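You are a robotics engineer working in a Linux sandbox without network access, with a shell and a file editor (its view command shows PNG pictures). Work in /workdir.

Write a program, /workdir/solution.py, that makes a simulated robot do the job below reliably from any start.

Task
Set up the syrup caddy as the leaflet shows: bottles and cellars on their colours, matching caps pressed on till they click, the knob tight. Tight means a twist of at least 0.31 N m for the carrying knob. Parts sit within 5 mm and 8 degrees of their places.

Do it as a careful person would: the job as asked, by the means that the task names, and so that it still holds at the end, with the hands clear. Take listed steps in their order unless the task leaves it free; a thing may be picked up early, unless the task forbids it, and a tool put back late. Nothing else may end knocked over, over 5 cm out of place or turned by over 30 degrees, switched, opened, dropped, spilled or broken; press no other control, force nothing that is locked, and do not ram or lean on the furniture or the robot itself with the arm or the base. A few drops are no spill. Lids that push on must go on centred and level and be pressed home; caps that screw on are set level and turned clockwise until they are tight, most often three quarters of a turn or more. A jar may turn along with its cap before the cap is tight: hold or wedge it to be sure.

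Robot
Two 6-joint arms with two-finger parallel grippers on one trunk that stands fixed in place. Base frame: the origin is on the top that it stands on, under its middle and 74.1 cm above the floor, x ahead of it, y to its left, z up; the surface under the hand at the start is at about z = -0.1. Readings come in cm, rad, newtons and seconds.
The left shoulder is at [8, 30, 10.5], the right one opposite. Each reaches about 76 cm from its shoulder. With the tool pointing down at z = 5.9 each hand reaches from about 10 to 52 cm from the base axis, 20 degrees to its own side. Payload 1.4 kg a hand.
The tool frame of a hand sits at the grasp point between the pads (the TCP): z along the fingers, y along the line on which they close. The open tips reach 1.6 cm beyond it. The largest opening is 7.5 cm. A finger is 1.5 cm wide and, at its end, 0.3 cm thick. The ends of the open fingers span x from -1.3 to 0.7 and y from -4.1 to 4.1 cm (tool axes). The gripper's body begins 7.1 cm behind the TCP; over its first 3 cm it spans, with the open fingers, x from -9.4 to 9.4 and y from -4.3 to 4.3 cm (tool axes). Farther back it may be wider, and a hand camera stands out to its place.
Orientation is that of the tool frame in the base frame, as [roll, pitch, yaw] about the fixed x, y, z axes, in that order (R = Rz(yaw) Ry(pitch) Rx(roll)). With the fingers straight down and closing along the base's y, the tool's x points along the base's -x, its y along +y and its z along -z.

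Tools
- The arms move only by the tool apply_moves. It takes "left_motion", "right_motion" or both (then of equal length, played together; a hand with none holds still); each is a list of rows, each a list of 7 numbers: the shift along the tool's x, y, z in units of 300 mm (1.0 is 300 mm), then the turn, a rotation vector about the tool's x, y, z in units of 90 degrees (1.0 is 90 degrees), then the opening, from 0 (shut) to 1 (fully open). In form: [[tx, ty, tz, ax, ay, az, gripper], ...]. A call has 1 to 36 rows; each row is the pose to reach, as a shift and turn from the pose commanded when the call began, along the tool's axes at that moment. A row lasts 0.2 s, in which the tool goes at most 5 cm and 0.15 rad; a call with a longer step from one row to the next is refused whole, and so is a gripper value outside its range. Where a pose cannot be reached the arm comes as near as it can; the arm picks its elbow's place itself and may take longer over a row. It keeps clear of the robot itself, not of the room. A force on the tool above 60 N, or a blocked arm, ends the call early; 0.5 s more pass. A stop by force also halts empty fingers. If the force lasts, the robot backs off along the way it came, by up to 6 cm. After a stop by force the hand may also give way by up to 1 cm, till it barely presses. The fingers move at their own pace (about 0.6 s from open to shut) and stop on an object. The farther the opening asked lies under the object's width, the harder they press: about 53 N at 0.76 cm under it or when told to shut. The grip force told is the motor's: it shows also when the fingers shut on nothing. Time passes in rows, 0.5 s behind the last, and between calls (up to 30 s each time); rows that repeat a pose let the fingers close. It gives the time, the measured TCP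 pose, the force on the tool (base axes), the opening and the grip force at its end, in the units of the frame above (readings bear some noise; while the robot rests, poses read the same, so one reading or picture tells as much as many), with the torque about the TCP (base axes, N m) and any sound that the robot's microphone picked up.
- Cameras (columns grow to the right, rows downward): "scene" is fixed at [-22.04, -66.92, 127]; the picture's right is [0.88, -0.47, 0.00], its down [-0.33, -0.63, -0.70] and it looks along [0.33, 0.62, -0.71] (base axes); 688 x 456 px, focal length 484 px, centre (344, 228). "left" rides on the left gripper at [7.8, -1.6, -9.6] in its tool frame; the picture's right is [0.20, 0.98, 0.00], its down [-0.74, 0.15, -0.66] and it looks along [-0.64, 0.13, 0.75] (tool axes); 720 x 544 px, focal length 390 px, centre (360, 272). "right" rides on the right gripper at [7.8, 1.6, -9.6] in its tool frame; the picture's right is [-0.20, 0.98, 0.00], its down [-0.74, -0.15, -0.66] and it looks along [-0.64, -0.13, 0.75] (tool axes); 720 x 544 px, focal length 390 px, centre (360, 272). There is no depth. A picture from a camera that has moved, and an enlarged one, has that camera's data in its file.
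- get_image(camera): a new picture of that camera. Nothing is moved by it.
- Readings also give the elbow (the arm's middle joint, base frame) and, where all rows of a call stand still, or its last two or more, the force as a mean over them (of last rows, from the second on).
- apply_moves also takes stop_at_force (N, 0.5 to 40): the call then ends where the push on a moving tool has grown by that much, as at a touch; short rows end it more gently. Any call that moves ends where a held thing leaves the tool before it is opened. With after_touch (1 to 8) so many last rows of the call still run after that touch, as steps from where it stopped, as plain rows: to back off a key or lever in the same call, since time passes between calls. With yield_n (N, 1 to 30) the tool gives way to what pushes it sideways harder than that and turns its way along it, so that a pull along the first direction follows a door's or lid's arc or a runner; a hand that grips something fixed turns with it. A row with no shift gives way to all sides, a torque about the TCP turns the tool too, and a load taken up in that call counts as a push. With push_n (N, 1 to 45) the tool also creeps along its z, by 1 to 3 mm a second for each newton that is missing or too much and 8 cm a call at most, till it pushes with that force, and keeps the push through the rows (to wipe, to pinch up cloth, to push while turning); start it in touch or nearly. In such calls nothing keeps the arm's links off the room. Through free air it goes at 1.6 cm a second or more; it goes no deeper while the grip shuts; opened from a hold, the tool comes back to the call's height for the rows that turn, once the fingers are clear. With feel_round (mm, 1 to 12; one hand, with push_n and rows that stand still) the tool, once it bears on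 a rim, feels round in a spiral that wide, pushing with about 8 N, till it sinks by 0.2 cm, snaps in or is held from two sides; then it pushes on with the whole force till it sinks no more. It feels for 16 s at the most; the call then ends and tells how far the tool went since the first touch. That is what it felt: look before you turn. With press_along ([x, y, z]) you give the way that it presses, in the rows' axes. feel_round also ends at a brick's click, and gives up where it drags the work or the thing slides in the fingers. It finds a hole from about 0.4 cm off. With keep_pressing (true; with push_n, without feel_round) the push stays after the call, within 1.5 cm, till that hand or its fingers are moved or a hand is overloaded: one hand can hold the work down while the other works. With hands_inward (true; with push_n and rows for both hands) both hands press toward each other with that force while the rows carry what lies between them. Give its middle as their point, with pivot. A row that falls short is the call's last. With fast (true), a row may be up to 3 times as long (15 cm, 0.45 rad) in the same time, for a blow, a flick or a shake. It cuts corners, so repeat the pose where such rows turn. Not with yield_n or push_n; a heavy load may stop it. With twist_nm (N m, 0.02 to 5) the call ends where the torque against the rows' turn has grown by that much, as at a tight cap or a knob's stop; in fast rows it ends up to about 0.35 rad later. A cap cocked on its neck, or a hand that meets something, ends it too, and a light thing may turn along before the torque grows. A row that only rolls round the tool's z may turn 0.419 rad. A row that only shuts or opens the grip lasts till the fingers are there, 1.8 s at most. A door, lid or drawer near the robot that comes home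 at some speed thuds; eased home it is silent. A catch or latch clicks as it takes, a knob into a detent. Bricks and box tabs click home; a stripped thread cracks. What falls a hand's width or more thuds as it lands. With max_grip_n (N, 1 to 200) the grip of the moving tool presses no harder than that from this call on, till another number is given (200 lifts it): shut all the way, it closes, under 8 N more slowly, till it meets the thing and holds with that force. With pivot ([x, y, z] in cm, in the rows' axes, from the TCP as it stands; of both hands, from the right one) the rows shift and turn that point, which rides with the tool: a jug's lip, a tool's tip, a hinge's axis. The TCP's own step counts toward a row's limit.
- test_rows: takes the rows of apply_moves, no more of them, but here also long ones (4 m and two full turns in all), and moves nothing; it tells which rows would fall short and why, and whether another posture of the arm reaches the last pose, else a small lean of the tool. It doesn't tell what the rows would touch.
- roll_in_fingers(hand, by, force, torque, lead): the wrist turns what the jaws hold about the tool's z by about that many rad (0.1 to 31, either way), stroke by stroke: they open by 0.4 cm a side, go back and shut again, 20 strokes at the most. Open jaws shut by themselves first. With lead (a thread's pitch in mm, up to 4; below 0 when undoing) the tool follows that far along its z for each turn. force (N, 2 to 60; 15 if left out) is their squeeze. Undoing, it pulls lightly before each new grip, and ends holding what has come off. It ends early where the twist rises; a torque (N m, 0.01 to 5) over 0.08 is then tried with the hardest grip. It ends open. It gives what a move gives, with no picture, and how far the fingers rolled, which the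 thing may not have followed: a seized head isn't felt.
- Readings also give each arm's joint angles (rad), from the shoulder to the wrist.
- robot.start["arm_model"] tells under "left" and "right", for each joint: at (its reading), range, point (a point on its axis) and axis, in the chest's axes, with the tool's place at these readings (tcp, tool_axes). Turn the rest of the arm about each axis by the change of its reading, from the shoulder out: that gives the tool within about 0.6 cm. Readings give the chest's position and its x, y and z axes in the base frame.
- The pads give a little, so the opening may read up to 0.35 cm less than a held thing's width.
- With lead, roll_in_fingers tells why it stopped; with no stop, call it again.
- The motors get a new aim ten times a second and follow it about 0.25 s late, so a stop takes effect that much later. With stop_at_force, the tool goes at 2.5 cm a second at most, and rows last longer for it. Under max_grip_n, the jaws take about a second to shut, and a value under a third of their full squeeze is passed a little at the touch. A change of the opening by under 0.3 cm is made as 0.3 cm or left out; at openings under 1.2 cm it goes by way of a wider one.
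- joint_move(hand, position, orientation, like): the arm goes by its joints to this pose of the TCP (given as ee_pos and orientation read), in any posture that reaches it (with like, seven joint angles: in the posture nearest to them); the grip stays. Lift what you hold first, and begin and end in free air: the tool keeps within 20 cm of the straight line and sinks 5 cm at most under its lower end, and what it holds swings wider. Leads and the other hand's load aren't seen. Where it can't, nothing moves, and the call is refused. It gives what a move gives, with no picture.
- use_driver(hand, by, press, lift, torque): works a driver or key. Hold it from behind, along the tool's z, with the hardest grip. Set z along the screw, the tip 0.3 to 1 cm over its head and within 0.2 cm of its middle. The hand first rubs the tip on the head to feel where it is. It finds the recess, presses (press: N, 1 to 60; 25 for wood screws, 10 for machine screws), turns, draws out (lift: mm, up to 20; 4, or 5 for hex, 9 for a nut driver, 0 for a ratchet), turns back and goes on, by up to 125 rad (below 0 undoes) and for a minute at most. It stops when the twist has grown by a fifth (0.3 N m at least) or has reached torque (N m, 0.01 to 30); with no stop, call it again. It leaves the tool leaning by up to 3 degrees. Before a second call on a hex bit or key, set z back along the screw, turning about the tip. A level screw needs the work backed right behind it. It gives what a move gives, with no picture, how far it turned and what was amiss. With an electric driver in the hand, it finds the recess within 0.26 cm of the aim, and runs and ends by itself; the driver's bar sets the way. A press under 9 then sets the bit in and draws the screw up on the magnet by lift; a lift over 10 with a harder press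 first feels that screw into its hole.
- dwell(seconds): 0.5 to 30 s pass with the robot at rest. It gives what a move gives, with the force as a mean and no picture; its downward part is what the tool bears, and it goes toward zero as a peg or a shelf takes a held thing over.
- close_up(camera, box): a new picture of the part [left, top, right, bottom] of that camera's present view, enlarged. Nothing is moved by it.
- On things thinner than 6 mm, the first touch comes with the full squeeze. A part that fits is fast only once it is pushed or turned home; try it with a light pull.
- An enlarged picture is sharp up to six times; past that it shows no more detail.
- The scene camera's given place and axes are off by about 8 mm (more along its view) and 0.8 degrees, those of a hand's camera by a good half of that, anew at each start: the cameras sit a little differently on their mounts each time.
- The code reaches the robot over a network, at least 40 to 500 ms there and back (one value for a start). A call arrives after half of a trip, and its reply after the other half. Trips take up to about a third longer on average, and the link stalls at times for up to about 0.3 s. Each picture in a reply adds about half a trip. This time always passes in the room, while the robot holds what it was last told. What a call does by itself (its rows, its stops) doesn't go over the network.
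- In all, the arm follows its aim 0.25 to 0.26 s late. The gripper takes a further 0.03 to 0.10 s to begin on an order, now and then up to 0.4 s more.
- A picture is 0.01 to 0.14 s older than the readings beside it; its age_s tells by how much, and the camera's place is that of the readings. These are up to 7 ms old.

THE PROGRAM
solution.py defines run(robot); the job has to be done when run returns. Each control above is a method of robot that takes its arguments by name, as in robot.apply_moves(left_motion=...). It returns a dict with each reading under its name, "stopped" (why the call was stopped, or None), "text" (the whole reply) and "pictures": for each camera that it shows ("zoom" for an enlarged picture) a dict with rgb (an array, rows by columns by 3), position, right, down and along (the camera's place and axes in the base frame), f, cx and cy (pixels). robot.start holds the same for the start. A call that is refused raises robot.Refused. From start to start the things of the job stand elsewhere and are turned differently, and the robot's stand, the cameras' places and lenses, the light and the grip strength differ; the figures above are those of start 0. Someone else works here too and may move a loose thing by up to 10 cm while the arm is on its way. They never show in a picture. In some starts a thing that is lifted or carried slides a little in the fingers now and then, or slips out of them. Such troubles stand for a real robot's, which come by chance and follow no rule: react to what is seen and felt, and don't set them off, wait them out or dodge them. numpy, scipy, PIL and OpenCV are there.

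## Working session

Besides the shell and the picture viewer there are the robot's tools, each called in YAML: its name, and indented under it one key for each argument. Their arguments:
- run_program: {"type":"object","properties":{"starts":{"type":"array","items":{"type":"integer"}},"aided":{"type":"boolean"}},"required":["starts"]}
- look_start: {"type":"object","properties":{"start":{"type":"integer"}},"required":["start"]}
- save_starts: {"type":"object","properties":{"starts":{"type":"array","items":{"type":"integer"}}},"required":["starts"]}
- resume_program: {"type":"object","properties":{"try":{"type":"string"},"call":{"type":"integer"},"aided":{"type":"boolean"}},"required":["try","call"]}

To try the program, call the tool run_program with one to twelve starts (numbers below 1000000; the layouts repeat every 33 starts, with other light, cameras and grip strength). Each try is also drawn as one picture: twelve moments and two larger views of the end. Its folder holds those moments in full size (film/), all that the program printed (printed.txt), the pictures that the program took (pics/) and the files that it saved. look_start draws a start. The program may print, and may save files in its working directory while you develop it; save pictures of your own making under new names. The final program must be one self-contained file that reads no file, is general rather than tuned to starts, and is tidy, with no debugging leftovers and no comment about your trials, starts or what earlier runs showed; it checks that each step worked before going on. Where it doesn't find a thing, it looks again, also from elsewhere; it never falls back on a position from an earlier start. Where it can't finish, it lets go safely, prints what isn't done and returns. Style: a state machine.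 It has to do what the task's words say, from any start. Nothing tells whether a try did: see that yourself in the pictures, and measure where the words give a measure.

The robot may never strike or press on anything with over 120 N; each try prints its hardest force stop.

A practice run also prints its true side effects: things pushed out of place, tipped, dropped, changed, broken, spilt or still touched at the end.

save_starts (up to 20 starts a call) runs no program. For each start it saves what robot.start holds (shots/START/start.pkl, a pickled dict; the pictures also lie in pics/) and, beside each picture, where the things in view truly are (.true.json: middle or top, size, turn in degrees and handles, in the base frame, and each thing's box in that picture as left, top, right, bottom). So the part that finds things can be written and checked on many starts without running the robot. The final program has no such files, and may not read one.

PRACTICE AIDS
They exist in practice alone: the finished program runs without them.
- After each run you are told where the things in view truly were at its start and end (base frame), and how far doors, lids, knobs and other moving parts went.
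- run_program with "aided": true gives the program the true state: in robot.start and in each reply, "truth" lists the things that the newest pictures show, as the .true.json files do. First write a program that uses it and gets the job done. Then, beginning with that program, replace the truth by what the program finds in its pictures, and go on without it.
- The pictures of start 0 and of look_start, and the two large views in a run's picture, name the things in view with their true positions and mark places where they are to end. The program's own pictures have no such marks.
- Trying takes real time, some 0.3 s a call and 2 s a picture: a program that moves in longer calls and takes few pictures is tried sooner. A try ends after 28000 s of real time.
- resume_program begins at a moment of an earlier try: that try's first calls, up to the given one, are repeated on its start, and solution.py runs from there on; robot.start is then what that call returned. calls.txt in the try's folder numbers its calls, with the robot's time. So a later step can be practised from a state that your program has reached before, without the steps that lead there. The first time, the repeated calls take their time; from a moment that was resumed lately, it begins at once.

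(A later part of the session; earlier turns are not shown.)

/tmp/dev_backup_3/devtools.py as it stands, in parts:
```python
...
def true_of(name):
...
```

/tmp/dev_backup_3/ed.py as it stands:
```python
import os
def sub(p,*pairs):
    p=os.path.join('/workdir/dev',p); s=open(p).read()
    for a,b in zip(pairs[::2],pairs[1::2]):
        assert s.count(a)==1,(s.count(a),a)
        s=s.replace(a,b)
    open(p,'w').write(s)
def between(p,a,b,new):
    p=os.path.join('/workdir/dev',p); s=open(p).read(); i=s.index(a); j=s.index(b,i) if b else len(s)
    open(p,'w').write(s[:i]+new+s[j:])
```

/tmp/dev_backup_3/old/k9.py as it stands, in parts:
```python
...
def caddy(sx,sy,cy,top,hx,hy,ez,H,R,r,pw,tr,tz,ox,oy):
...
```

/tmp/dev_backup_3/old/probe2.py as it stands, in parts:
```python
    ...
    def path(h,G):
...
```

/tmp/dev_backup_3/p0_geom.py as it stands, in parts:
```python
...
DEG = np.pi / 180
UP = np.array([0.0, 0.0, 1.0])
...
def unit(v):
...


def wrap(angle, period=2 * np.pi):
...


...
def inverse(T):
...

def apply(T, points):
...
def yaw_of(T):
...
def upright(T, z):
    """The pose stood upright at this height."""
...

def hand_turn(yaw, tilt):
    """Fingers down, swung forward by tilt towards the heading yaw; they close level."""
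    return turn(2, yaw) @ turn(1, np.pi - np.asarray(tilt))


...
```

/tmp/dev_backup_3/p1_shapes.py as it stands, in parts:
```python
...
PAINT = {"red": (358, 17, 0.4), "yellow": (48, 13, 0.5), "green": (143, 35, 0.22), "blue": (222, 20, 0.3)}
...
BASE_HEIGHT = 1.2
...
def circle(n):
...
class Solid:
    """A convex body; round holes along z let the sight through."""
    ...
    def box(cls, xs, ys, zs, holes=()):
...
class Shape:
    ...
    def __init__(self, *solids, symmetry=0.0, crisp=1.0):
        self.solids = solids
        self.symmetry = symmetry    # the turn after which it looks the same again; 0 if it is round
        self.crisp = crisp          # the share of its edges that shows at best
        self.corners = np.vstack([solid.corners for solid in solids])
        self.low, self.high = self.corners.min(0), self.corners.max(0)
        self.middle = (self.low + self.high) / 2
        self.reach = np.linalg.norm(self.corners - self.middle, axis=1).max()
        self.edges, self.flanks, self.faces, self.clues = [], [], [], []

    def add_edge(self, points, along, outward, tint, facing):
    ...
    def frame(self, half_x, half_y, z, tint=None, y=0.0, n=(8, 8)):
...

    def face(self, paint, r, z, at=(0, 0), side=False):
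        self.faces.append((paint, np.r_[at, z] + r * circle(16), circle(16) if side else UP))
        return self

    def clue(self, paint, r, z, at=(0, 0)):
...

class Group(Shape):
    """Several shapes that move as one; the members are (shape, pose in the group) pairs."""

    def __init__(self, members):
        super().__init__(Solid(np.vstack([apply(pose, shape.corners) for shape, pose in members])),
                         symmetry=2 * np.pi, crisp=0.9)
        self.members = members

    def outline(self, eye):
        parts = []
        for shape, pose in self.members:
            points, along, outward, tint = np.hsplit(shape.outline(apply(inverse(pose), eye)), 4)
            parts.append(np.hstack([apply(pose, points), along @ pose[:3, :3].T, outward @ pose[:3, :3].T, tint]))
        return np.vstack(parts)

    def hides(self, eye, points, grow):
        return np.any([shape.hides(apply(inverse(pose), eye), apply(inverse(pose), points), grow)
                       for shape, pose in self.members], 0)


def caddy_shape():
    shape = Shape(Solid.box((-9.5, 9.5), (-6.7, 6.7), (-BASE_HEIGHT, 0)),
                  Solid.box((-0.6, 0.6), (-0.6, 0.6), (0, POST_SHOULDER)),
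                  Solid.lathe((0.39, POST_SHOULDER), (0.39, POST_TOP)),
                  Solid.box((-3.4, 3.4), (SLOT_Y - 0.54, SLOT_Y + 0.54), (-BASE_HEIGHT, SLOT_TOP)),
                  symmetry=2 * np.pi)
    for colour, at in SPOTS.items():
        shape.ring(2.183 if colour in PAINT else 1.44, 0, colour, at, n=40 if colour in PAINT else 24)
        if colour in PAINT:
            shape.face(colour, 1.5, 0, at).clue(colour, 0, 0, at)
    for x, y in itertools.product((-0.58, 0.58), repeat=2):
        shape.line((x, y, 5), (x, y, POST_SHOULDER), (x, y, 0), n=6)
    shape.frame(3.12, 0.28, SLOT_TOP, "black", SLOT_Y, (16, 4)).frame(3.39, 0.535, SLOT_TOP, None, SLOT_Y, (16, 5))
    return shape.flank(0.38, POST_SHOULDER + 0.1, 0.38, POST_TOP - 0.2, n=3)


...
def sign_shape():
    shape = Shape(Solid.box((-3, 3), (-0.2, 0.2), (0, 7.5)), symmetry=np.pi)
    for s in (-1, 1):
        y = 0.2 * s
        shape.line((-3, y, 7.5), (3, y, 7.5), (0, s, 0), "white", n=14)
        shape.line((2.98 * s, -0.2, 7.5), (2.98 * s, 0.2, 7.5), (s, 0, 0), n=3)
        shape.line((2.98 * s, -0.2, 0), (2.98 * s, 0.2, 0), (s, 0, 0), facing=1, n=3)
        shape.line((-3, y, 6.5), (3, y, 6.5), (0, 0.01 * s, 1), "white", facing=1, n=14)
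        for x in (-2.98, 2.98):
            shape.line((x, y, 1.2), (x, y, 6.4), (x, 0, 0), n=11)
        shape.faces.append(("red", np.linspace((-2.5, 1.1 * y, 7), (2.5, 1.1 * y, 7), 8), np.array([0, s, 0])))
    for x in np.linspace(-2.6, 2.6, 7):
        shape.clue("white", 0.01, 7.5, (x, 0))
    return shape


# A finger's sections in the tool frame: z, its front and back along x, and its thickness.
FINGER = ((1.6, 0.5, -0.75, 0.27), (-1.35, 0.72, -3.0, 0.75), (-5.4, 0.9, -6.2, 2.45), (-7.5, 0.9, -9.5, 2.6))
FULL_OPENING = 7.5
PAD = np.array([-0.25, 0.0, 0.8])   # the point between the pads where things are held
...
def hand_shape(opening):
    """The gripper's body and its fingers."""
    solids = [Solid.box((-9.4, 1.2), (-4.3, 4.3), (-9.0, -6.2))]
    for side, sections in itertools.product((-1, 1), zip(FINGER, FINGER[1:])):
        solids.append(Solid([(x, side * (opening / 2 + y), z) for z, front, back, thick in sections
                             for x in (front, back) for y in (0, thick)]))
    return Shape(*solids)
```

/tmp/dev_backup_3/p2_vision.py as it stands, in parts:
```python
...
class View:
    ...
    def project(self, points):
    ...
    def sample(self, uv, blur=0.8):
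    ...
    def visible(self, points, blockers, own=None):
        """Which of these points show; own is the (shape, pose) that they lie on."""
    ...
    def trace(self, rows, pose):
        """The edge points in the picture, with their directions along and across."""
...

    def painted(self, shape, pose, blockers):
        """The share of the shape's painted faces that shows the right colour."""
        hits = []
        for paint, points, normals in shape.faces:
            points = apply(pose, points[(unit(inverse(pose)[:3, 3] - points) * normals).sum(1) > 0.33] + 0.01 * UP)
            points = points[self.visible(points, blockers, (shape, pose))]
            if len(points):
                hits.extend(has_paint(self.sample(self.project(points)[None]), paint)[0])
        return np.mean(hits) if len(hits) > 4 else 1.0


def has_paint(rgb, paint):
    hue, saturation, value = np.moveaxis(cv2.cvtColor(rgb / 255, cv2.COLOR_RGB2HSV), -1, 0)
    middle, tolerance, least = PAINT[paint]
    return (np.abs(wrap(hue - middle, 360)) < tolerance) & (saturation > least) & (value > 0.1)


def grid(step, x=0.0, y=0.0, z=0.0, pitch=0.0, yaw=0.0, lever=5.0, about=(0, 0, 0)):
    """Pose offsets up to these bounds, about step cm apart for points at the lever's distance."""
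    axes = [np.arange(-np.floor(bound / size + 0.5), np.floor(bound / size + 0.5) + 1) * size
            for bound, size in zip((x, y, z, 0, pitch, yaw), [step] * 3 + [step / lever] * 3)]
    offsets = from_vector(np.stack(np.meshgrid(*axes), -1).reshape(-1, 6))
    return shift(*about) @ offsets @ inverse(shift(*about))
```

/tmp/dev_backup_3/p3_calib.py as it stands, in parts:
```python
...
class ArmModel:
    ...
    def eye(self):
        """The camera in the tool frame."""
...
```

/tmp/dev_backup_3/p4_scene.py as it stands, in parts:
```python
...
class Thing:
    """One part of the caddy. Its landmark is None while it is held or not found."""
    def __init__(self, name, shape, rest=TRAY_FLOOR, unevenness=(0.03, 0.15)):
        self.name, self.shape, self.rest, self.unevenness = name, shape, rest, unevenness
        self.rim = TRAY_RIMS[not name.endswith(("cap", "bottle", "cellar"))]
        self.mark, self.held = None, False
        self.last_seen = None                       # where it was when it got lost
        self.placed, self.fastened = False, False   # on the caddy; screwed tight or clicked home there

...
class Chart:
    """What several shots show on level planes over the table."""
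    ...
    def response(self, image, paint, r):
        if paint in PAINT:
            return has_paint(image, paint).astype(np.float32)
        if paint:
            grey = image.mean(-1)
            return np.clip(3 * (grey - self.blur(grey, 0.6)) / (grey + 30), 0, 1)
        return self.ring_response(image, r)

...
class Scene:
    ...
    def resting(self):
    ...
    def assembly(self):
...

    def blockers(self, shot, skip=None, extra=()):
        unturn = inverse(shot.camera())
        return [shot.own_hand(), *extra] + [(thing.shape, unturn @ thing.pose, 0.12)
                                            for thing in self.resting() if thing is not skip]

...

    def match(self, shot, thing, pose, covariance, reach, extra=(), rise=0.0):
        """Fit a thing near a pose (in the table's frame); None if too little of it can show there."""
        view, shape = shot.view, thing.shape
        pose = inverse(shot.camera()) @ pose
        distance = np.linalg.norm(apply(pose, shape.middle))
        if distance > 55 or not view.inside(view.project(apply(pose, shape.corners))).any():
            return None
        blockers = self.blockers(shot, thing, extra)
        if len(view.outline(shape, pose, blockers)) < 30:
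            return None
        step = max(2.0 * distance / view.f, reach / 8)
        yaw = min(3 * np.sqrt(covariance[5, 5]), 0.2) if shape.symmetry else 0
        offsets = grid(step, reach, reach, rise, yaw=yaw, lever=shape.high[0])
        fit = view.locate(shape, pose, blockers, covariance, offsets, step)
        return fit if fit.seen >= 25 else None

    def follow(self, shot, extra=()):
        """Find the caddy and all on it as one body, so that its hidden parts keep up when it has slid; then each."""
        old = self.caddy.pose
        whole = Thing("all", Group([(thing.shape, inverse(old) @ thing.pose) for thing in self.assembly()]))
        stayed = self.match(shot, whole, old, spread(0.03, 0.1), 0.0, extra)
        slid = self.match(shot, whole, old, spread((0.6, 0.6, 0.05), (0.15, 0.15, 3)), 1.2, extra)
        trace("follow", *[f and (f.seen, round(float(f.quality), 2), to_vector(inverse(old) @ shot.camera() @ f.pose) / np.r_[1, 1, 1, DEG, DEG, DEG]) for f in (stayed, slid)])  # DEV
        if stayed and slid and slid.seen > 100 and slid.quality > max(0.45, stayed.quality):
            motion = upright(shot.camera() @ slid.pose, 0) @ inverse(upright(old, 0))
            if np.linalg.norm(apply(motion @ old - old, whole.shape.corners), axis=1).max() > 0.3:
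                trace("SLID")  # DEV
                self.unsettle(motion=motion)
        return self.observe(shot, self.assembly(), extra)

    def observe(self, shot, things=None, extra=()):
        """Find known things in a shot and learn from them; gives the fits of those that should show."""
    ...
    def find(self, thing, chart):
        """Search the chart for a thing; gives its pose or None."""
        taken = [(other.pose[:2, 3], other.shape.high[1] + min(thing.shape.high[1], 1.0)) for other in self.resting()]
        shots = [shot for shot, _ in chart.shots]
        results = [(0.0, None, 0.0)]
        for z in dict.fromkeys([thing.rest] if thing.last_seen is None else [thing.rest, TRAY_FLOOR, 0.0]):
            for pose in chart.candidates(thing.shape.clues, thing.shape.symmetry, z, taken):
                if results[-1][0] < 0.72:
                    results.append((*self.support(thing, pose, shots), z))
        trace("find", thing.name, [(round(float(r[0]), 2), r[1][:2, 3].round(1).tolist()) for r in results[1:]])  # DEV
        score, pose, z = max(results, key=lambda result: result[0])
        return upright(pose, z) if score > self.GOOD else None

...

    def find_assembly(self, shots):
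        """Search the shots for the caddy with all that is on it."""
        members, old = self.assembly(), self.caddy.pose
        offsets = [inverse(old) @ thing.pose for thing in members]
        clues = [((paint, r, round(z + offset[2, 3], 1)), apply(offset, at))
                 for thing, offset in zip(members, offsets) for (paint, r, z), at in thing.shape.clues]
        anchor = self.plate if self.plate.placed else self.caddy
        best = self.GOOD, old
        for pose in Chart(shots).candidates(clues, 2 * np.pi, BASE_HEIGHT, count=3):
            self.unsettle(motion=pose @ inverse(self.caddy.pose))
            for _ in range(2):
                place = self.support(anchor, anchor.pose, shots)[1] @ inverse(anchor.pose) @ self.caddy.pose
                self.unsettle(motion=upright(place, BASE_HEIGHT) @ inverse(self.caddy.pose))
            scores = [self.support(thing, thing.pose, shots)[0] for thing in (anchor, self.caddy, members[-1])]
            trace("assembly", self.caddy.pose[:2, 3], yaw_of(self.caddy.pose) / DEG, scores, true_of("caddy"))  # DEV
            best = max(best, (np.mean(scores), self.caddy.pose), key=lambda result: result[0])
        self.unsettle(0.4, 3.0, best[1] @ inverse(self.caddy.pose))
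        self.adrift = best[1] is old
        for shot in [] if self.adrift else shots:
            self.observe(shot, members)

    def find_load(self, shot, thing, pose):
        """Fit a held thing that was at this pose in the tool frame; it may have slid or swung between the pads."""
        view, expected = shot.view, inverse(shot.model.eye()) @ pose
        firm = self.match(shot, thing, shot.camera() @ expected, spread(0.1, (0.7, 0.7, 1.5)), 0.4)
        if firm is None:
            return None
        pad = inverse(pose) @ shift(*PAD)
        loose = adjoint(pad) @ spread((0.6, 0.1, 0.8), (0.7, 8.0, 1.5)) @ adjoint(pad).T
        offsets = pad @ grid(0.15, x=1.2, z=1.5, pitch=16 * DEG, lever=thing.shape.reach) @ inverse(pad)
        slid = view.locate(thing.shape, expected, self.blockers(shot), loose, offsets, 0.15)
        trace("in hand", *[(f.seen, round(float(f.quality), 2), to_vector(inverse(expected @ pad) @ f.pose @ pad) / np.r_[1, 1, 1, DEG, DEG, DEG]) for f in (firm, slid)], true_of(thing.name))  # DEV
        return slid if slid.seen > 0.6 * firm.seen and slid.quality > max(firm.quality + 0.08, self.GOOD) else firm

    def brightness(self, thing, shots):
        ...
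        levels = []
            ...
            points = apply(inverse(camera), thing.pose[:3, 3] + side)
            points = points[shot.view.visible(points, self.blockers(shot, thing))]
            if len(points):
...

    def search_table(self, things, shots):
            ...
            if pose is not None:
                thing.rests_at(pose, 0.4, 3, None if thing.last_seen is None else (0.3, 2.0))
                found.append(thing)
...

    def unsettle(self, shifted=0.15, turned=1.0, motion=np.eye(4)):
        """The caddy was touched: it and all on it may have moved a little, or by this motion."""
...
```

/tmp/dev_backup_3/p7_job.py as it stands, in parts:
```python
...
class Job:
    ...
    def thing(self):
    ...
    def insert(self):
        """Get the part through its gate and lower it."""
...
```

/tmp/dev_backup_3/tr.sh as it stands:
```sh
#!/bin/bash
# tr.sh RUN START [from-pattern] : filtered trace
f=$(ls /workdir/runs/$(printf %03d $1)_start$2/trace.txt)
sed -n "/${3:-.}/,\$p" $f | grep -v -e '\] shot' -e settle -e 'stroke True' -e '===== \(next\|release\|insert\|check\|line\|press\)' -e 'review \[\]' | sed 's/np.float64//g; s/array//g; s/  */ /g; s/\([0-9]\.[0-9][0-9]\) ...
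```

```bash
cd /tmp/o; ls -lt; cat h.py; echo ------; cat g.py; echo -----; cat f.py; grep -h "out of reach" /workdir/runs/021_start*/trace.txt | cut -c1-420 | head -8
```

```text
total 3736
-rw-r--r-- 1 agent agent   1015 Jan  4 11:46 h.py
-rw-r--r-- 1 agent agent    921 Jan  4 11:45 g.py
-rw-r--r-- 1 agent agent   1513 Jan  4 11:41 f.py
-rw-r--r-- 1 agent agent   1770 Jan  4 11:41 e.py
-rw-r--r-- 1 agent agent   1193 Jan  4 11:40 d.py
-rw-r--r-- 1 agent agent    957 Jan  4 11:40 c.py
-rw-r--r-- 1 agent agent    702 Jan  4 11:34 b.py
-rw-r--r-- 1 agent agent   1187 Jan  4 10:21 a.py
-rw-r--r-- 1 agent agent   2277 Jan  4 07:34 a.txt
-rw-r--r-- 1 agent agent   2396 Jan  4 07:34 b.txt
-rw-r--r-- 1 agent agent 587934 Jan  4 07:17 shot_001.pkl
-rw-r--r-- 1 agent agent 638340 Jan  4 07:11 shot_006.pkl
-rw-r--r-- 1 agent agent 638340 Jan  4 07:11 shot_005.pkl
-rw-r--r-- 1 agent agent 638340 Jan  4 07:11 shot_004.pkl
-rw-r--r-- 1 agent agent 638340 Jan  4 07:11 shot_003.pkl
-rw-r--r-- 1 agent agent 638340 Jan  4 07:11 shot_002.pkl
import sys; sys.path.insert(0,'/workdir/dev')
from mock import *
from mont import mont
ims=[]
def rect(f,axis,val,ur,vr):
    rgb,F,c,T,w,local=pickle.load(open('/workdir/runs/023_start4/hand_%s.pkl'%f,'rb')); im=(255*(rgb[...,::-1]/255.)**.5).astype(np.uint8)
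    print(f,inverse(T)[:3,3],w)
    U,V=np.meshgrid(np.arange(*ur,.025),np.arange(*vr,.025)); P=[U,V]; P.insert(axis,np.full(U.shape,val)); P=np.stack(P,-1)@T[:3,:3].T+T[:3,3]
    o=cv2.remap(im,(P[...,:2]/P[...,2:]*F+c).astype(np.float32),None,cv2.INTER_CUBIC)
    for u in range(*ur): cv2.line(o,((u-ur[0])*40,0),((u-ur[0])*40,2000),(0,200,0),1); cv2.putText(o,str(u),((u-ur[0])*40+2,12),0,.45,(0,0,255),1)
    for v in range(*vr): cv2.line(o,(0,(v-vr[0])*40),(2000,(v-vr[0])*40),(0,200,0),1); cv2.putText(o,str(v),(2,(v-vr[0])*40+14),0,.45,(0,0,255),1)
    ims.append(o)
rect(50,1,-2.3,(-12,4),(-13,3)); rect(0,1,-2.3,(-12,4),(-13,3)); rect(180,0,-9.2,(-8,8),(-13,3)); rect(90,2,-5.5,(-12,4),(-8,8))
cv2.imwrite('/workdir/pics/m.png',mont(ims,2,640))
------
import sys; sys.path.insert(0,'/workdir/dev')
from mock import *
from mont import mont
ims=[]
for f in sorted(glob.glob('/workdir/runs/023_start4/hand_*.pkl')):
    rgb,F,c,T,w,local=pickle.load(open(f,'rb')); im=cv2.resize((255*(rgb[...,::-1]/255.)**.55).astype(np.uint8),None,fx=2,fy=2,interpolation=cv2.INTER_CUBIC)
    pr=lambda p:(((lambda P:P[:,:2]/P[:,2:]*F+c)(apply(T,np.array(p,float)))+.5)*2).astype(int)
    for s in hand_shape(round(w,1)).solids:
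        u=pr(s.corners)
        for i in range(len(u)):
            for b in(1,2,4):
                if i&b and len(u)==8: cv2.line(im,tuple(u[i]),tuple(u[i^b]),(0,255,0),1,cv2.LINE_AA)
    for p in local[local[:,3]>0]:
        cv2.circle(im,tuple(pr([p[:3]])[0]),int(2*F*p[3]/apply(T,p[:3])[2]),(255,0,255),1,cv2.LINE_AA)
    ims.append(cv2.getRectSubPix(im,(900,800),tuple(pr([(-2,0,-7)])[0].astype(float))))
cv2.imwrite('/workdir/pics/m.png',mont(ims,3,660))
-----
exec(open('e.py').read().split('res=')[0])
E=collections.defaultdict(list)
for e in edge:
    if 'meet' in e[2] and e[4]<1:
        o=parts(e[0],e[1]); 
        if 'body' in e[2]: o.pop('other')
        k=min(o,key=lambda k:o[k]-NOM[k]); E[k].append(e)
def allp(e):
    fr,P,r=coarse(e[0],e[1]); return np.vstack([P,pl.links(fr)[5:]]),np.r_[r,np.full(8,3.8)]
D=[allp(e) for e in E['pole']]
best=[]
for knee in (4,8,12,16,20,24):
    for px in (0,3,6,9,12,16,20):
        for x0 in(-1,0,1):
            v=np.array([(np.minimum(seg(P,(0,0,0),(x0,0,knee)),seg(P,(x0,0,knee),(-px,0,50)))-r).min() for P,r in D]); best.append((np.percentile(v,97)-np.percentile(v,30),knee,px,x0,np.percentile(v,(0,10,50,90,100))))
for b in sorted(best,key=lambda b:b[0])[:6]: print(b)
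D=[allp(e) for e in E['plate']+E['oplate']]; best=[]
for hx in (3,3.6,4.2,5):
    for hy in (9,10,11):
        for top in(1,2,3):
            v=np.array([(np.linalg.norm(np.maximum(np.abs(np.abs(P)-(6,30,0))-(hx,hy,top),0),axis=1)-r).min() for P,r in D]); best.append((np.percentile(v,97)-np.percentile(v,30),hx,hy,top,np.percentile(v,(0,10,50,90,100))))
for b in sorted(best,key=lambda b:b[0]):
    if b[4][2]>.2: print(b)
for e in E['other']+E['obase']:
    P,r=allp(e); s=e[0]=='left'; other=arms['right' if s else 'left']; S=pl.spheres(other,js[int(s)]); d=np.linalg.norm(P[:,None]-S[:,:3],axis=-1)-S[:,3]-r[:,None]; i,j=np.unravel_index(d.argmin(),d.shape)
    print(d.min().round(1),j,len(P)-i,P[i].round(0),parts(e[0],e[1])['obase'].round(1))
[37|88|9]    heard ["right hand out of reach, approached as far as the arm can: row 9 (row 9: the arm would meet the robot's body; short by 0.5 cm and 0.07 rad)"]
[38|89|9]    heard ["right hand out of reach, approached as far as the arm can: row 1 (row 1: the arm would meet the robot's body; short by 0.4 cm and 0.14 rad)"]
[40|92|10]    heard ["right hand out of reach, approached as far as the arm can: row 6 (row 6: the arm would meet the robot's body; short by 1.5 cm and 0.07 rad)"]
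[42|94|11]    heard ["right hand out of reach, approached as far as the arm can: row 1 (row 1: the arm would meet the robot's body; short by 0.4 cm and 0.017 rad)"]
[46|97|12]    heard ['right hand out of reach, approached as far as the arm can: row 2 (row 2: the arm would meet the other arm; short by 0.5 cm and 0.035 rad)']
[52|135|46]    heard ['right hand out of reach, approached as far as the arm can: row 13 (row 13: joint 6 at its end (1 is at the shoulder); short by 0.6 cm and 0.087 rad)']
[53|136|46]    heard ['right hand out of reach, approached as far as the arm can: row 1 (row 1: joint 6 at its end (1 is at the shoulder); short by 0.6 cm and 0.122 rad)']
[62|171|58]    heard ['left hand out of reach, approached as far as the arm can: row 14 (row 14: the arm would meet the other arm; short by 1.2 cm and 0.035 rad)']
```

```bash
cd /tmp/o; cat e.py; echo ----; cat d.py; grep -h "out of reach" /workdir/runs/0[12]*_start*/trace.txt | sed 's/.*(row [0-9]*: //; s/; short.*//' | sort | uniq -c; for d in /workdir/runs/021_start*; do echo $d $(grep -c "out of reach" $d/trace.txt) $(grep -m1 "out of reach" $d/trace.txt | cut -c1-200); done
```

```text
from c import *
def seg(P,a,b):
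    a=np.asarray(a,float); b=np.asarray(b,float); d=b-a; t=np.clip(((P-a)*d).sum(-1)/(d*d).sum(-1),0,1); return np.linalg.norm(P-a-t[...,None]*d,axis=-1)
def coarse(hand,q):
    arm=arms[hand]; fr=arm.chain.frames(q); c=hand_shape(7.5).corners
    local=np.vstack([np.c_[c,np.zeros(len(c))],np.r_[apply(arm.model.mount,(0,0,-1.1)),1.9]])
    local=pl.hand(arm,7.5)
    return fr,apply(fr[4],local[:,:3]),local[:,3]
def parts(hand,q):
    fr,P,r=coarse(hand,q); s=1 if hand=='left' else -1; L=pl.links(fr)[...,5:,:]
    sh,el=fr[0][...,None,:3,3],fr[1][...,None,:3,3]
    o={'upper':(seg(P,sh,el)-r).min(-1),'base':(seg(P,(6,30*s,0),(6,30*s,9))-r).min(-1),'plate':(seg(P,(6,21.5*s,0),(6,38.5*s,0))-r).min(-1),
       'pole':np.minimum((seg(P,(0,0,0),(0,0,12))-r).min(-1),np.minimum((seg(P,(0,0,12),(-PX,0,42))-r).min(-1),(seg(L,(0,0,12),(-PX,0,42))-3.8).min(-1)))}
    other=arms['right' if s>0 else 'left']; f2=other.chain.frames(js[int(s>0)]); A=np.concatenate([P,L],-2); R=np.r_[r,np.full(8,3.8)]
    other.model.errors[:]=0; S=pl.spheres(other,js[int(s>0)])
    o['other']=(np.linalg.norm(A[...,None,:]-S[:,:3],axis=-1)-S[:,3]-R[:,None]).min((-1,-2))
    o['obase']=(seg(P,(6,-30*s,0),(6,-30*s,9))-r).min(-1); o['oplate']=(seg(P,(6,-21.5*s,0),(6,-38.5*s,0))-r).min(-1)
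    return o
PX=12
NOM=dict(upper=4,base=5,plate=5,pole=3,other=1,obase=6,oplate=6)
res=collections.defaultdict(list)
for e in edge:
    if 'meet' in e[2] and e[4]<1:
        o=parts(e[0],e[1]); k=min(o,key=lambda k:o[k]-NOM[k]); res[k,e[2][-9:]].append(o[k])
for k,v in res.items(): print(k,len(v),np.percentile(v,(0,10,50,90,97,100)))
for h in HANDS:
    o=parts(h,np.array(ok[h])[::3]); print(h,{k:np.sort(v)[[0,3,10,30]].round(1).tolist() for k,v in o.items()})
----
from c import *
S=8
def canvas(): return np.full((640,800,3),255,np.uint8)
ims=[]
H={h:pts(h,np.array(ok[h])) for h in HANDS}
for z0,z1 in((0,5),(5,10),(10,15),(15,22),(22,30),(30,45)):
    im=canvas()
    for h,col in (('left',(0,0,255)),('right',(255,0,0))):
        P,r,local=H[h]; P=P[:,r==0].reshape(-1,3); P=P[(P[:,2]>z0)&(P[:,2]<z1)]
        u=(400-P[:,1]*S).astype(int); v=(400-P[:,0]*S).astype(int); m=(u>=0)&(u<800)&(v>=0)&(v<640); im[v[m],u[m]]=col
    for c in((0,0),(6,30),(6,-30)):
        for r in (5,10): cv2.circle(im,(400-c[1]*S,400-c[0]*S),r*S,(0,160,0),1)
    cv2.putText(im,'%d-%d'%(z0,z1),(5,630),0,1,(0,0,0),2); ims.append(im[140:])
cv2.imwrite('/workdir/pics/m.png',np.vstack([np.hstack(ims[k:k+2]) for k in(0,2,4)]))
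for e in [e for e in edge if 'body' in e[2]][:70]:
    P,r,local=pts(e[0],e[1]); P=P[:-13].tolist()+P[-8:].tolist(); P=np.array(P); r=np.r_[r[:-13],r[-8:]]; o=[]
    for c,top in(((0,0),60),((6,30),12),((6,-30),12)):
        d=np.linalg.norm(np.c_[P[:,:2]-c,np.maximum(P[:,2]-top,0)],axis=1)-r; k=d.argmin(); o.append((d[k].round(1),c,P[k].round(0).tolist(),local[k].round(1).tolist() if k<len(local) else k-len(local)))
    print(e[0],*min(o),e[3:])
      2 joint 3 at its end (1 is at the shoulder)
     49 joint 4 at its end (1 is at the shoulder)
      3 joint 4, 6 at its end (1 is at the shoulder)
     19 joint 6 at its end (1 is at the shoulder)
     52 the arm would meet the other arm
     79 the arm would meet the robot's body
/workdir/runs/021_start0 0
/workdir/runs/021_start1 75 [37|88|9] heard ["right hand out of reach, approached as far as the arm can: row 9 (row 9: the arm would meet the robot's body; short by 0.5 cm and 0.07 rad)"]
/workdir/runs/021_start10 0
/workdir/runs/021_start11 0
/workdir/runs/021_start13 0
/workdir/runs/021_start14 0
/workdir/runs/021_start15 0
/workdir/runs/021_start2 0
/workdir/runs/021_start4 0
/workdir/runs/021_start5 43 [476|963|102] heard ["left hand out of reach, approached as far as the arm can: row 8 (row 8: the arm would meet the robot's body; short by 1.0 cm and 0.0 rad)"]
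/workdir/runs/021_start7 75 [408|833|106] heard ['left hand out of reach, approached as far as the arm can: row 20 (row 20: the arm would meet the other arm; short by 1.2 cm and 0.052 rad)']
/workdir/runs/021_start9 9 [569|1418|186] heard ["left hand out of reach, approached as far as the arm can: row 10 (row 10: the arm would meet the robot's body; short by 1.0 cm and 0.052 rad)"]
```

```bash
cd /workdir/dev; cat > /tmp/e1.py <<'EOF'
import sys; sys.path.insert(0,'/workdir/dev')
from ed import *
sub('p0_geom.py','''def hand_turn(''','''def from_stretch(points, a, b):
    """The distances of points from the stretch between a and b."""
    along = np.subtract(b, a)
    share = np.clip(((points - a) * along).sum(-1) / np.maximum((along * along).sum(-1), 1e-9), 0, 1)
    return np.linalg.norm(points - a - share[..., None] * along, axis=-1)


def hand_turn(''')
sub('p1_shapes.py','''    def face(self, paint, r, z, at=(0, 0), side=False):
        self.faces.append((paint, np.r_[at, z] + r * circle(16), circle(16) if side else UP))
        return self
''','''    def add_face(self, points, normals, paint):
        size = np.ones((len(points), 1))
        self.faces = np.vstack([self.faces, np.hstack([points, normals * size, PAINT[paint] * size])])
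        return self

    def face(self, paint, r, z, at=(0, 0), side=False):
        return self.add_face(np.r_[at, z] + r * circle(16), circle(16) if side else UP, paint)
''','''        self.edges, self.flanks, self.faces, self.clues = [], [], [], []
''','''        self.edges, self.flanks, self.faces, self.clues = [], [], np.zeros((0, 9)), []
''','''        shape.faces.append(("red", np.linspace((-2.5, 1.1 * y, 7), (2.5, 1.1 * y, 7), 8), np.array([0, s, 0])))
''','''        shape.add_face(np.linspace((-2.5, 1.1 * y, 7), (2.5, 1.1 * y, 7), 8), (0, s, 0), "red")
''','''FINGER = ((1.6, 0.5, -0.75, 0.27), (-1.35, 0.72, -3.0, 0.75), (-5.4, 0.9, -6.2, 2.45), (-7.5, 0.9, -9.5, 2.6))
''','''FINGER = ((1.6, 0.5, -0.75, 0.27), (-1.35, 0.72, -3.2, 0.75), (-4.2, 0.85, -6.2, 2.1), (-5.2, 0.9, -9.5, 2.6),
          (-7.0, 0.95, -9.5, 2.6))
''','''    solids = [Solid.box((-9.4, 1.2), (-4.3, 4.3), (-9.0, -6.2))]
''','''    solids = [Solid.box((-9.4, 0.6), (-4.3, 4.3), (-8.9, -6.4)), Solid.box((-9.2, -7.0), (-1.4, 1.4), (-10.7, -8.9))]
''')
between('p1_shapes.py','class Group(Shape):','def caddy_shape','''def carried(pose, rows, directions):
    """Rows that begin with a point and so many directions, in the pose's parent frame."""
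    turned = [rows[:, 3 * k:3 * k + 3] @ pose[:3, :3].T for k in range(1, directions + 1)]
    return np.hstack([apply(pose, rows[:, :3]), *turned, rows[:, 3 * directions + 3:]])


class Group(Shape):
    """Several shapes that move as one; the members are (shape, pose in the group) pairs."""

    def __init__(self, members):
        super().__init__(Solid(np.vstack([apply(pose, shape.corners) for shape, pose in members])),
                         symmetry=2 * np.pi, crisp=np.mean([shape.crisp for shape, _ in members]))
        self.members = members
        self.faces = np.vstack([carried(pose, shape.faces, 1) for shape, pose in members])
        self.clues = [((paint, r, round(z + pose[2, 3], 1)), apply(pose, at))
                      for shape, pose in members for (paint, r, z), at in shape.clues]

    def outline(self, eye):
        parts = [carried(pose, shape.outline(apply(inverse(pose), eye)), 2) for shape, pose in self.members]
        rows, own = np.vstack(parts), np.repeat(np.eye(len(parts), dtype=bool), [len(part) for part in parts], 1)
        return rows[~(self.shades(eye, rows[:, :3], 0.12) & ~own).any(0)]

    def shades(self, eye, points, grow):
        """Whether each member hides each point."""
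        return np.array([shape.hides(apply(inverse(pose), eye), apply(inverse(pose), points), grow)
                         for shape, pose in self.members])

    def hides(self, eye, points, grow):
        return self.shades(eye, points, grow).any(0)


''')
between('p2_vision.py','    def painted(self','def grid(','''    def painted(self, shape, pose, blockers):
        """The share of the shape's painted faces that shows the right colour."""
        rows = shape.faces[(unit(inverse(pose)[:3, 3] - shape.faces[:, :3]) * shape.faces[:, 3:6]).sum(1) > 0.33]
        rows = rows[self.visible(apply(pose, rows[:, :3]), blockers, (shape, pose))]
        if len(rows) < 5:
            return 1.0
        return has_paint(self.sample(self.project(apply(pose, rows[:, :3]))[None]), *rows[:, 6:].T).mean()


def has_paint(rgb, middle, tolerance, least):
    hue, saturation, value = np.moveaxis(cv2.cvtColor(rgb / 255, cv2.COLOR_RGB2HSV), -1, 0)
    return (np.abs(wrap(hue - middle, 360)) < tolerance) & (saturation > least) & (value > 0.1)


''')
sub('p4_scene.py','has_paint(image, paint)','has_paint(image, *PAINT[paint])',
'''        self.mark, self.held = None, False
        self.last_seen''','''        self.parts = [self]                         # the things that it is made of
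        self.mark, self.held = None, False
        self.last_seen''',
'''    def blockers(self, shot, skip=None, extra=()):''','''    def whole(self):
        """The caddy and all on it, as one thing."""
        shape = Group([(thing.shape, inverse(self.caddy.pose) @ thing.pose) for thing in self.assembly()])
        whole = Thing("caddy", shape, BASE_HEIGHT, self.caddy.unevenness)
        whole.parts = self.assembly()
        return whole

    def blockers(self, shot, skip=(), extra=()):''',
'if thing is not skip]','if thing not in skip]',
'reach, extra=(), rise=0.0):','reach, extra=()):',
'self.blockers(shot, thing, extra)','self.blockers(shot, thing.parts, extra)',
'grid(step, reach, reach, rise, yaw=yaw, lever=shape.high[0])','grid(step, reach, reach, yaw=yaw, lever=shape.high[:2].max())',
'''        old = self.caddy.pose
        whole = Thing("all", Group([(thing.shape, inverse(old) @ thing.pose) for thing in self.assembly()]))
''','''        old, whole = self.caddy.pose, self.whole()
''',
'self.blockers(shot, thing))]','self.blockers(shot, [thing]))]',
'''        taken = [(other.pose[:2, 3], other.shape.high[1] + min(thing.shape.high[1], 1.0)) for other in self.resting()]
''','''        taken = [(other.pose[:2, 3], other.shape.high[:2].min() + min(thing.shape.high[1], 1.0))
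                 for other in self.resting() if other not in thing.parts]
''',
'None if thing.last_seen is None else (0.3, 2.0))','None if thing.last_seen is None else np.maximum(thing.unevenness, (0.3, 0.7)))')
between('p4_scene.py','    def find_assembly(','    def find_load(','''    def find_assembly(self, shots):
        """Search the shots for the caddy with all that is on it."""
        pose = self.find(self.whole(), Chart(shots))
        self.adrift = pose is None
        if not self.adrift:
            trace("assembly", pose[:2, 3], yaw_of(pose) / DEG, true_of("caddy"))  # DEV
            self.unsettle(0.4, 3.0, pose @ inverse(upright(self.caddy.pose, BASE_HEIGHT)))
            for shot in shots:
                self.observe(shot, self.assembly())

''')
EOF
python /tmp/e1.py; grep -n "follow\|=====" ../runs/021_start0/trace.txt | sed -n 60,100p | cut -c1-150; ./tr.sh 21 0 "===== tighten" | head -50
```

```text
253:[169|379|72] ===== check black cellar
255:[170|379|72] follow None None
258:[170|379|72] ===== next_step black cellar
259:[170|379|72] ===== pick white cellar
266:[175|392|75] ===== line_up white cellar
269:[177|396|75] follow None None
275:[180|400|76] follow None None
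277:[180|400|76] ===== insert white cellar
283:[185|408|76] ===== release white cellar
284:[187|411|76] ===== check white cellar
286:[188|411|76] follow None None
289:[188|411|76] ===== next_step white cellar
290:[188|411|76] ===== pick long spacer
298:[194|423|78] ===== line_up long spacer
301:[196|426|78] follow None None
307:[198|427|78] follow None None
309:[198|427|79] ===== insert long spacer
315:[203|436|79] ===== release long spacer
316:[205|439|79] ===== check long spacer
318:[206|439|79] follow None None
321:[206|439|79] ===== next_step long spacer
322:[206|439|79] ===== pick knob
330:[213|455|80] ===== line_up knob
333:[215|460|80] follow None None
339:[218|464|81] follow None None
341:[218|464|81] ===== insert knob
347:[223|472|81] ===== screw knob
426:[414|847|82] ===== tighten knob
434:[422|860|82] ===== release knob
435:[424|862|82] ===== check knob
437:[425|862|82] follow None None
440:[425|862|83] ===== next_step knob
441:[425|862|83] ===== pick green bottle
449:[432|880|85] ===== line_up green bottle
452:[434|885|85] follow None None
458:[437|888|86] follow None None
460:[437|888|86] ===== insert green bottle
494:[467|938|86] ===== recover green bottle
495:[468|940|86] ===== survey green bottle
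498:[468|940|86] ===== line_up green bottle
501:[470|940|87] follow None None
[414|847|82] ===== tighten knob
[415|849|82] tighten 3.00 0.38 [-0.09 0.11 -0.14] [ 0.4 -0.1 8.4] [0.49 0.5 2.2 ] 3.39
[416|851|82] tighten 6.00 0.34 [-0.06 0.13 -0.14] [-0.2 0.7 7.2] [0.44 0.76 2.87] 3.39
[417|852|82] tighten 9.00 0.46 [-0.02 0.16 -0.15] [-0.5 1.3 8.6] [0.46 0.93 3.34] 3.39
[418|854|82] tighten 12.00 0.40 [-0.07 0.13 -0.15] [ 0.3 -0.6 7.3] [0.91 1.01 3.28] 3.39
[419|855|82] tighten 15.00 0.43 [ 0.02 0.16 -0.15] [ 0. -0.1 6.7] [0.9 1.17 3.3 ] 3.39
[420|856|82] tighten 18.00 0.42 [-0.09 0.25 -0.15] [ 0.8 -0.4 6.6] [0.89 0.9 2.94] 3.39
[421|858|82] tighten 21.00 0.40 [-0.08 0.25 -0.16] [ 0.2 -0.4 8.1] [1.08 0.89 3.06] 3.39
[425|862|82] follow None None
[425|862|83] check (108, 0.84) [ 0.04 0.01 -0.03] 0.34 [25.7 0.9 13. -5. 0. ] [25.69 0.92 -0.1 14. 0. ]
[425|862|83] review [('guide plate', 89, 0.49)] 420 0.76
[425|862|83] ===== pick green bottle
[425|862|85] grasp left rank 0 score -0.46 tilt 0 take -0.24 set -0.04 slide 0.0 False
[428|872|85] hover 5.79 (98, 0.61) [-0.01 -0.02 -0.04 0. -0. 0. ]
[428|872|85] review [('green cap', 53, 0.58)] 0 0
[431|878|85] gripped 4.51 4.60 31.10 [-0.15 -0.02 -0.26]
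[434|885|85] in hand (92, 0.68, ([-0. , 0.11, -0.06, -0.03, -0.37, -0. ])) (92, 0.66, ([-0. , 0.12, -0.06, -0.09, -0.46, 0.01])) [ 29.7 6.7 5.2 171. 0. ]
[434|885|85] follow None None
[437|888|86] in hand (92, 0.64, ([-0. , 0. , -0. , -0.01, -0.08, -0.01])) (92, 0.64, ([-0. , 0. , -0. , -0.03, -0.09, 0. ])) [ 29.8 6.4 5.2 171. 0. ]
[437|888|86] follow None None
[437|888|86] review [('guide plate', 29, 0.24)] 250 0.86
[440|894|86] peck 0 [0. 0.] [ 0.04 -0.01 0.37] [-0.03 -0.01 -0.03] [ 2.1 -1.7 6.3]
[444|900|86] peck 1 [-0.06 0.05] [-0.01 0.15 0.32] [-0.07 0.06 0.04] [1.8 0.2 5.1]
[448|907|86] peck 2 [ 0.01 -0.11] [ 0.04 -0.17 0.03] [-0.03 -0.09 0.01] [-0.2 0.2 4.7]
[452|914|86] peck 3 [0.08 0.11] [0.05 0.2 0.28] [0.07 0.14 0. ] [ 1.8 -0.9 4.7]
[456|920|86] peck 4 [-0.16 -0.03] [-0.28 -0.04 0.08] [-0.07 -0.16 0.04] [ 1.6 -2. 4. ]
[460|927|86] peck 5 [ 0.15 -0.1 ] [0.1 0.09 0.05] [ 0.25 -0.07 0.01] [-0.7 -0.5 4.1]
[464|933|86] peck 6 [-0.05 0.19] [-0.05 0.18 0.22] [-0.02 0.24 0.01] [ 1.6 -0.5 4.6]
[467|938|86] peck 7 [-0.1 -0.19] [-0.05 -0.18 0.34] [-0.06 -0.1 -0.01] [1. 0. 4.9]
[467|938|86] TROUBLE insert the green bottle does not go in [ 29.6 6.3 4.1 170. 0. ]
[467|938|86] ===== recover green bottle
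[468|940|86] ===== survey green bottle
[468|940|86] memory 404.95
[468|940|86] at short spacer [26.02 0.85 1.21 26.7 ] [ 26. 0.9 1.1 154. 0. ]
[470|940|87] in hand (91, 0.74, ([-0.01, 0. , -0. , -0.09, -0.33, -0.01])) (92, 0.7, ([-0.01, 0. , -0.01, -0.07, -0.35, -0. ])) [ 29.6 6.3 5.3 170. 0. ]
[470|940|87] follow None None
[470|940|87] review [('guide plate', 38, 0.18)] 285 0.86
[473|944|87] in hand (92, 0.69, ([-0. , 0.01, -0. , -0.1 , -0.07, -0.01])) (92, 0.69, ([-0. , 0.01, -0. , -0.09, -0.08, -0.01])) [ 29.9 6.4 5.1 171. 0. ]
[473|944|87] follow None None
[473|944|87] review [('guide plate', 43, 0.23)] 254 0.84
[476|949|87] peck 0 [0. 0.] [0.02 0.03 0.29] [0.11 0.05 0.01] [-0.6 -0.3 4. ]
[480|956|87] peck 1 [-0.06 0.05] [-0.04 0.05 0.23] [-0.02 0.17 0.03] [ 2.9 -1. 5.7]
[484|963|87] peck 2 [ 0.01 -0.11] [ 0.2 -0.28 0.22] [-0.02 -0.08 0.03] [ 0.7 -1.6 5.7]
[488|969|87] peck 3 [0.08 0.11] [0.17 0.13 0.18] [0.16 0.1 0.03] [ 2.4 -0.1 3.9]
[492|976|87] peck 4 [-0.16 -0.03] [-0.09 0.04 0.18] [-0.2 -0.02 0. ] [ 0.6 -1. 4.9]
[496|982|88] peck 5 [ 0.15 -0.1 ] [0.04 0.02 0.02] [ 0.07 -0.1 -0.03] [2.5 0.7 4.9]
[500|988|88] peck 6 [-0.05 0.19] [-0.01 0.25 0.07] [-0.01 0.21 0.04] [ 2. -0.7 4.4]
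[504|995|88] peck 7 [-0.1 -0.19] [-0.32 -0.17 0.04] [-0.09 -0.25 -0.03] [ 2.3 -1.7 4.1]
[508|1002|88] peck 8 [0.21 0.08] [0.16 0.06 0.35] [ 0.26 0.04 -0.01] [ 1. -0.9 5. ]
[512|1008|88] peck 9 [-0.22 0.09] [-0.4 0.15 0.13] [-0.27 -0.11 0.04] [ 2.1 -2.4 5.1]
```

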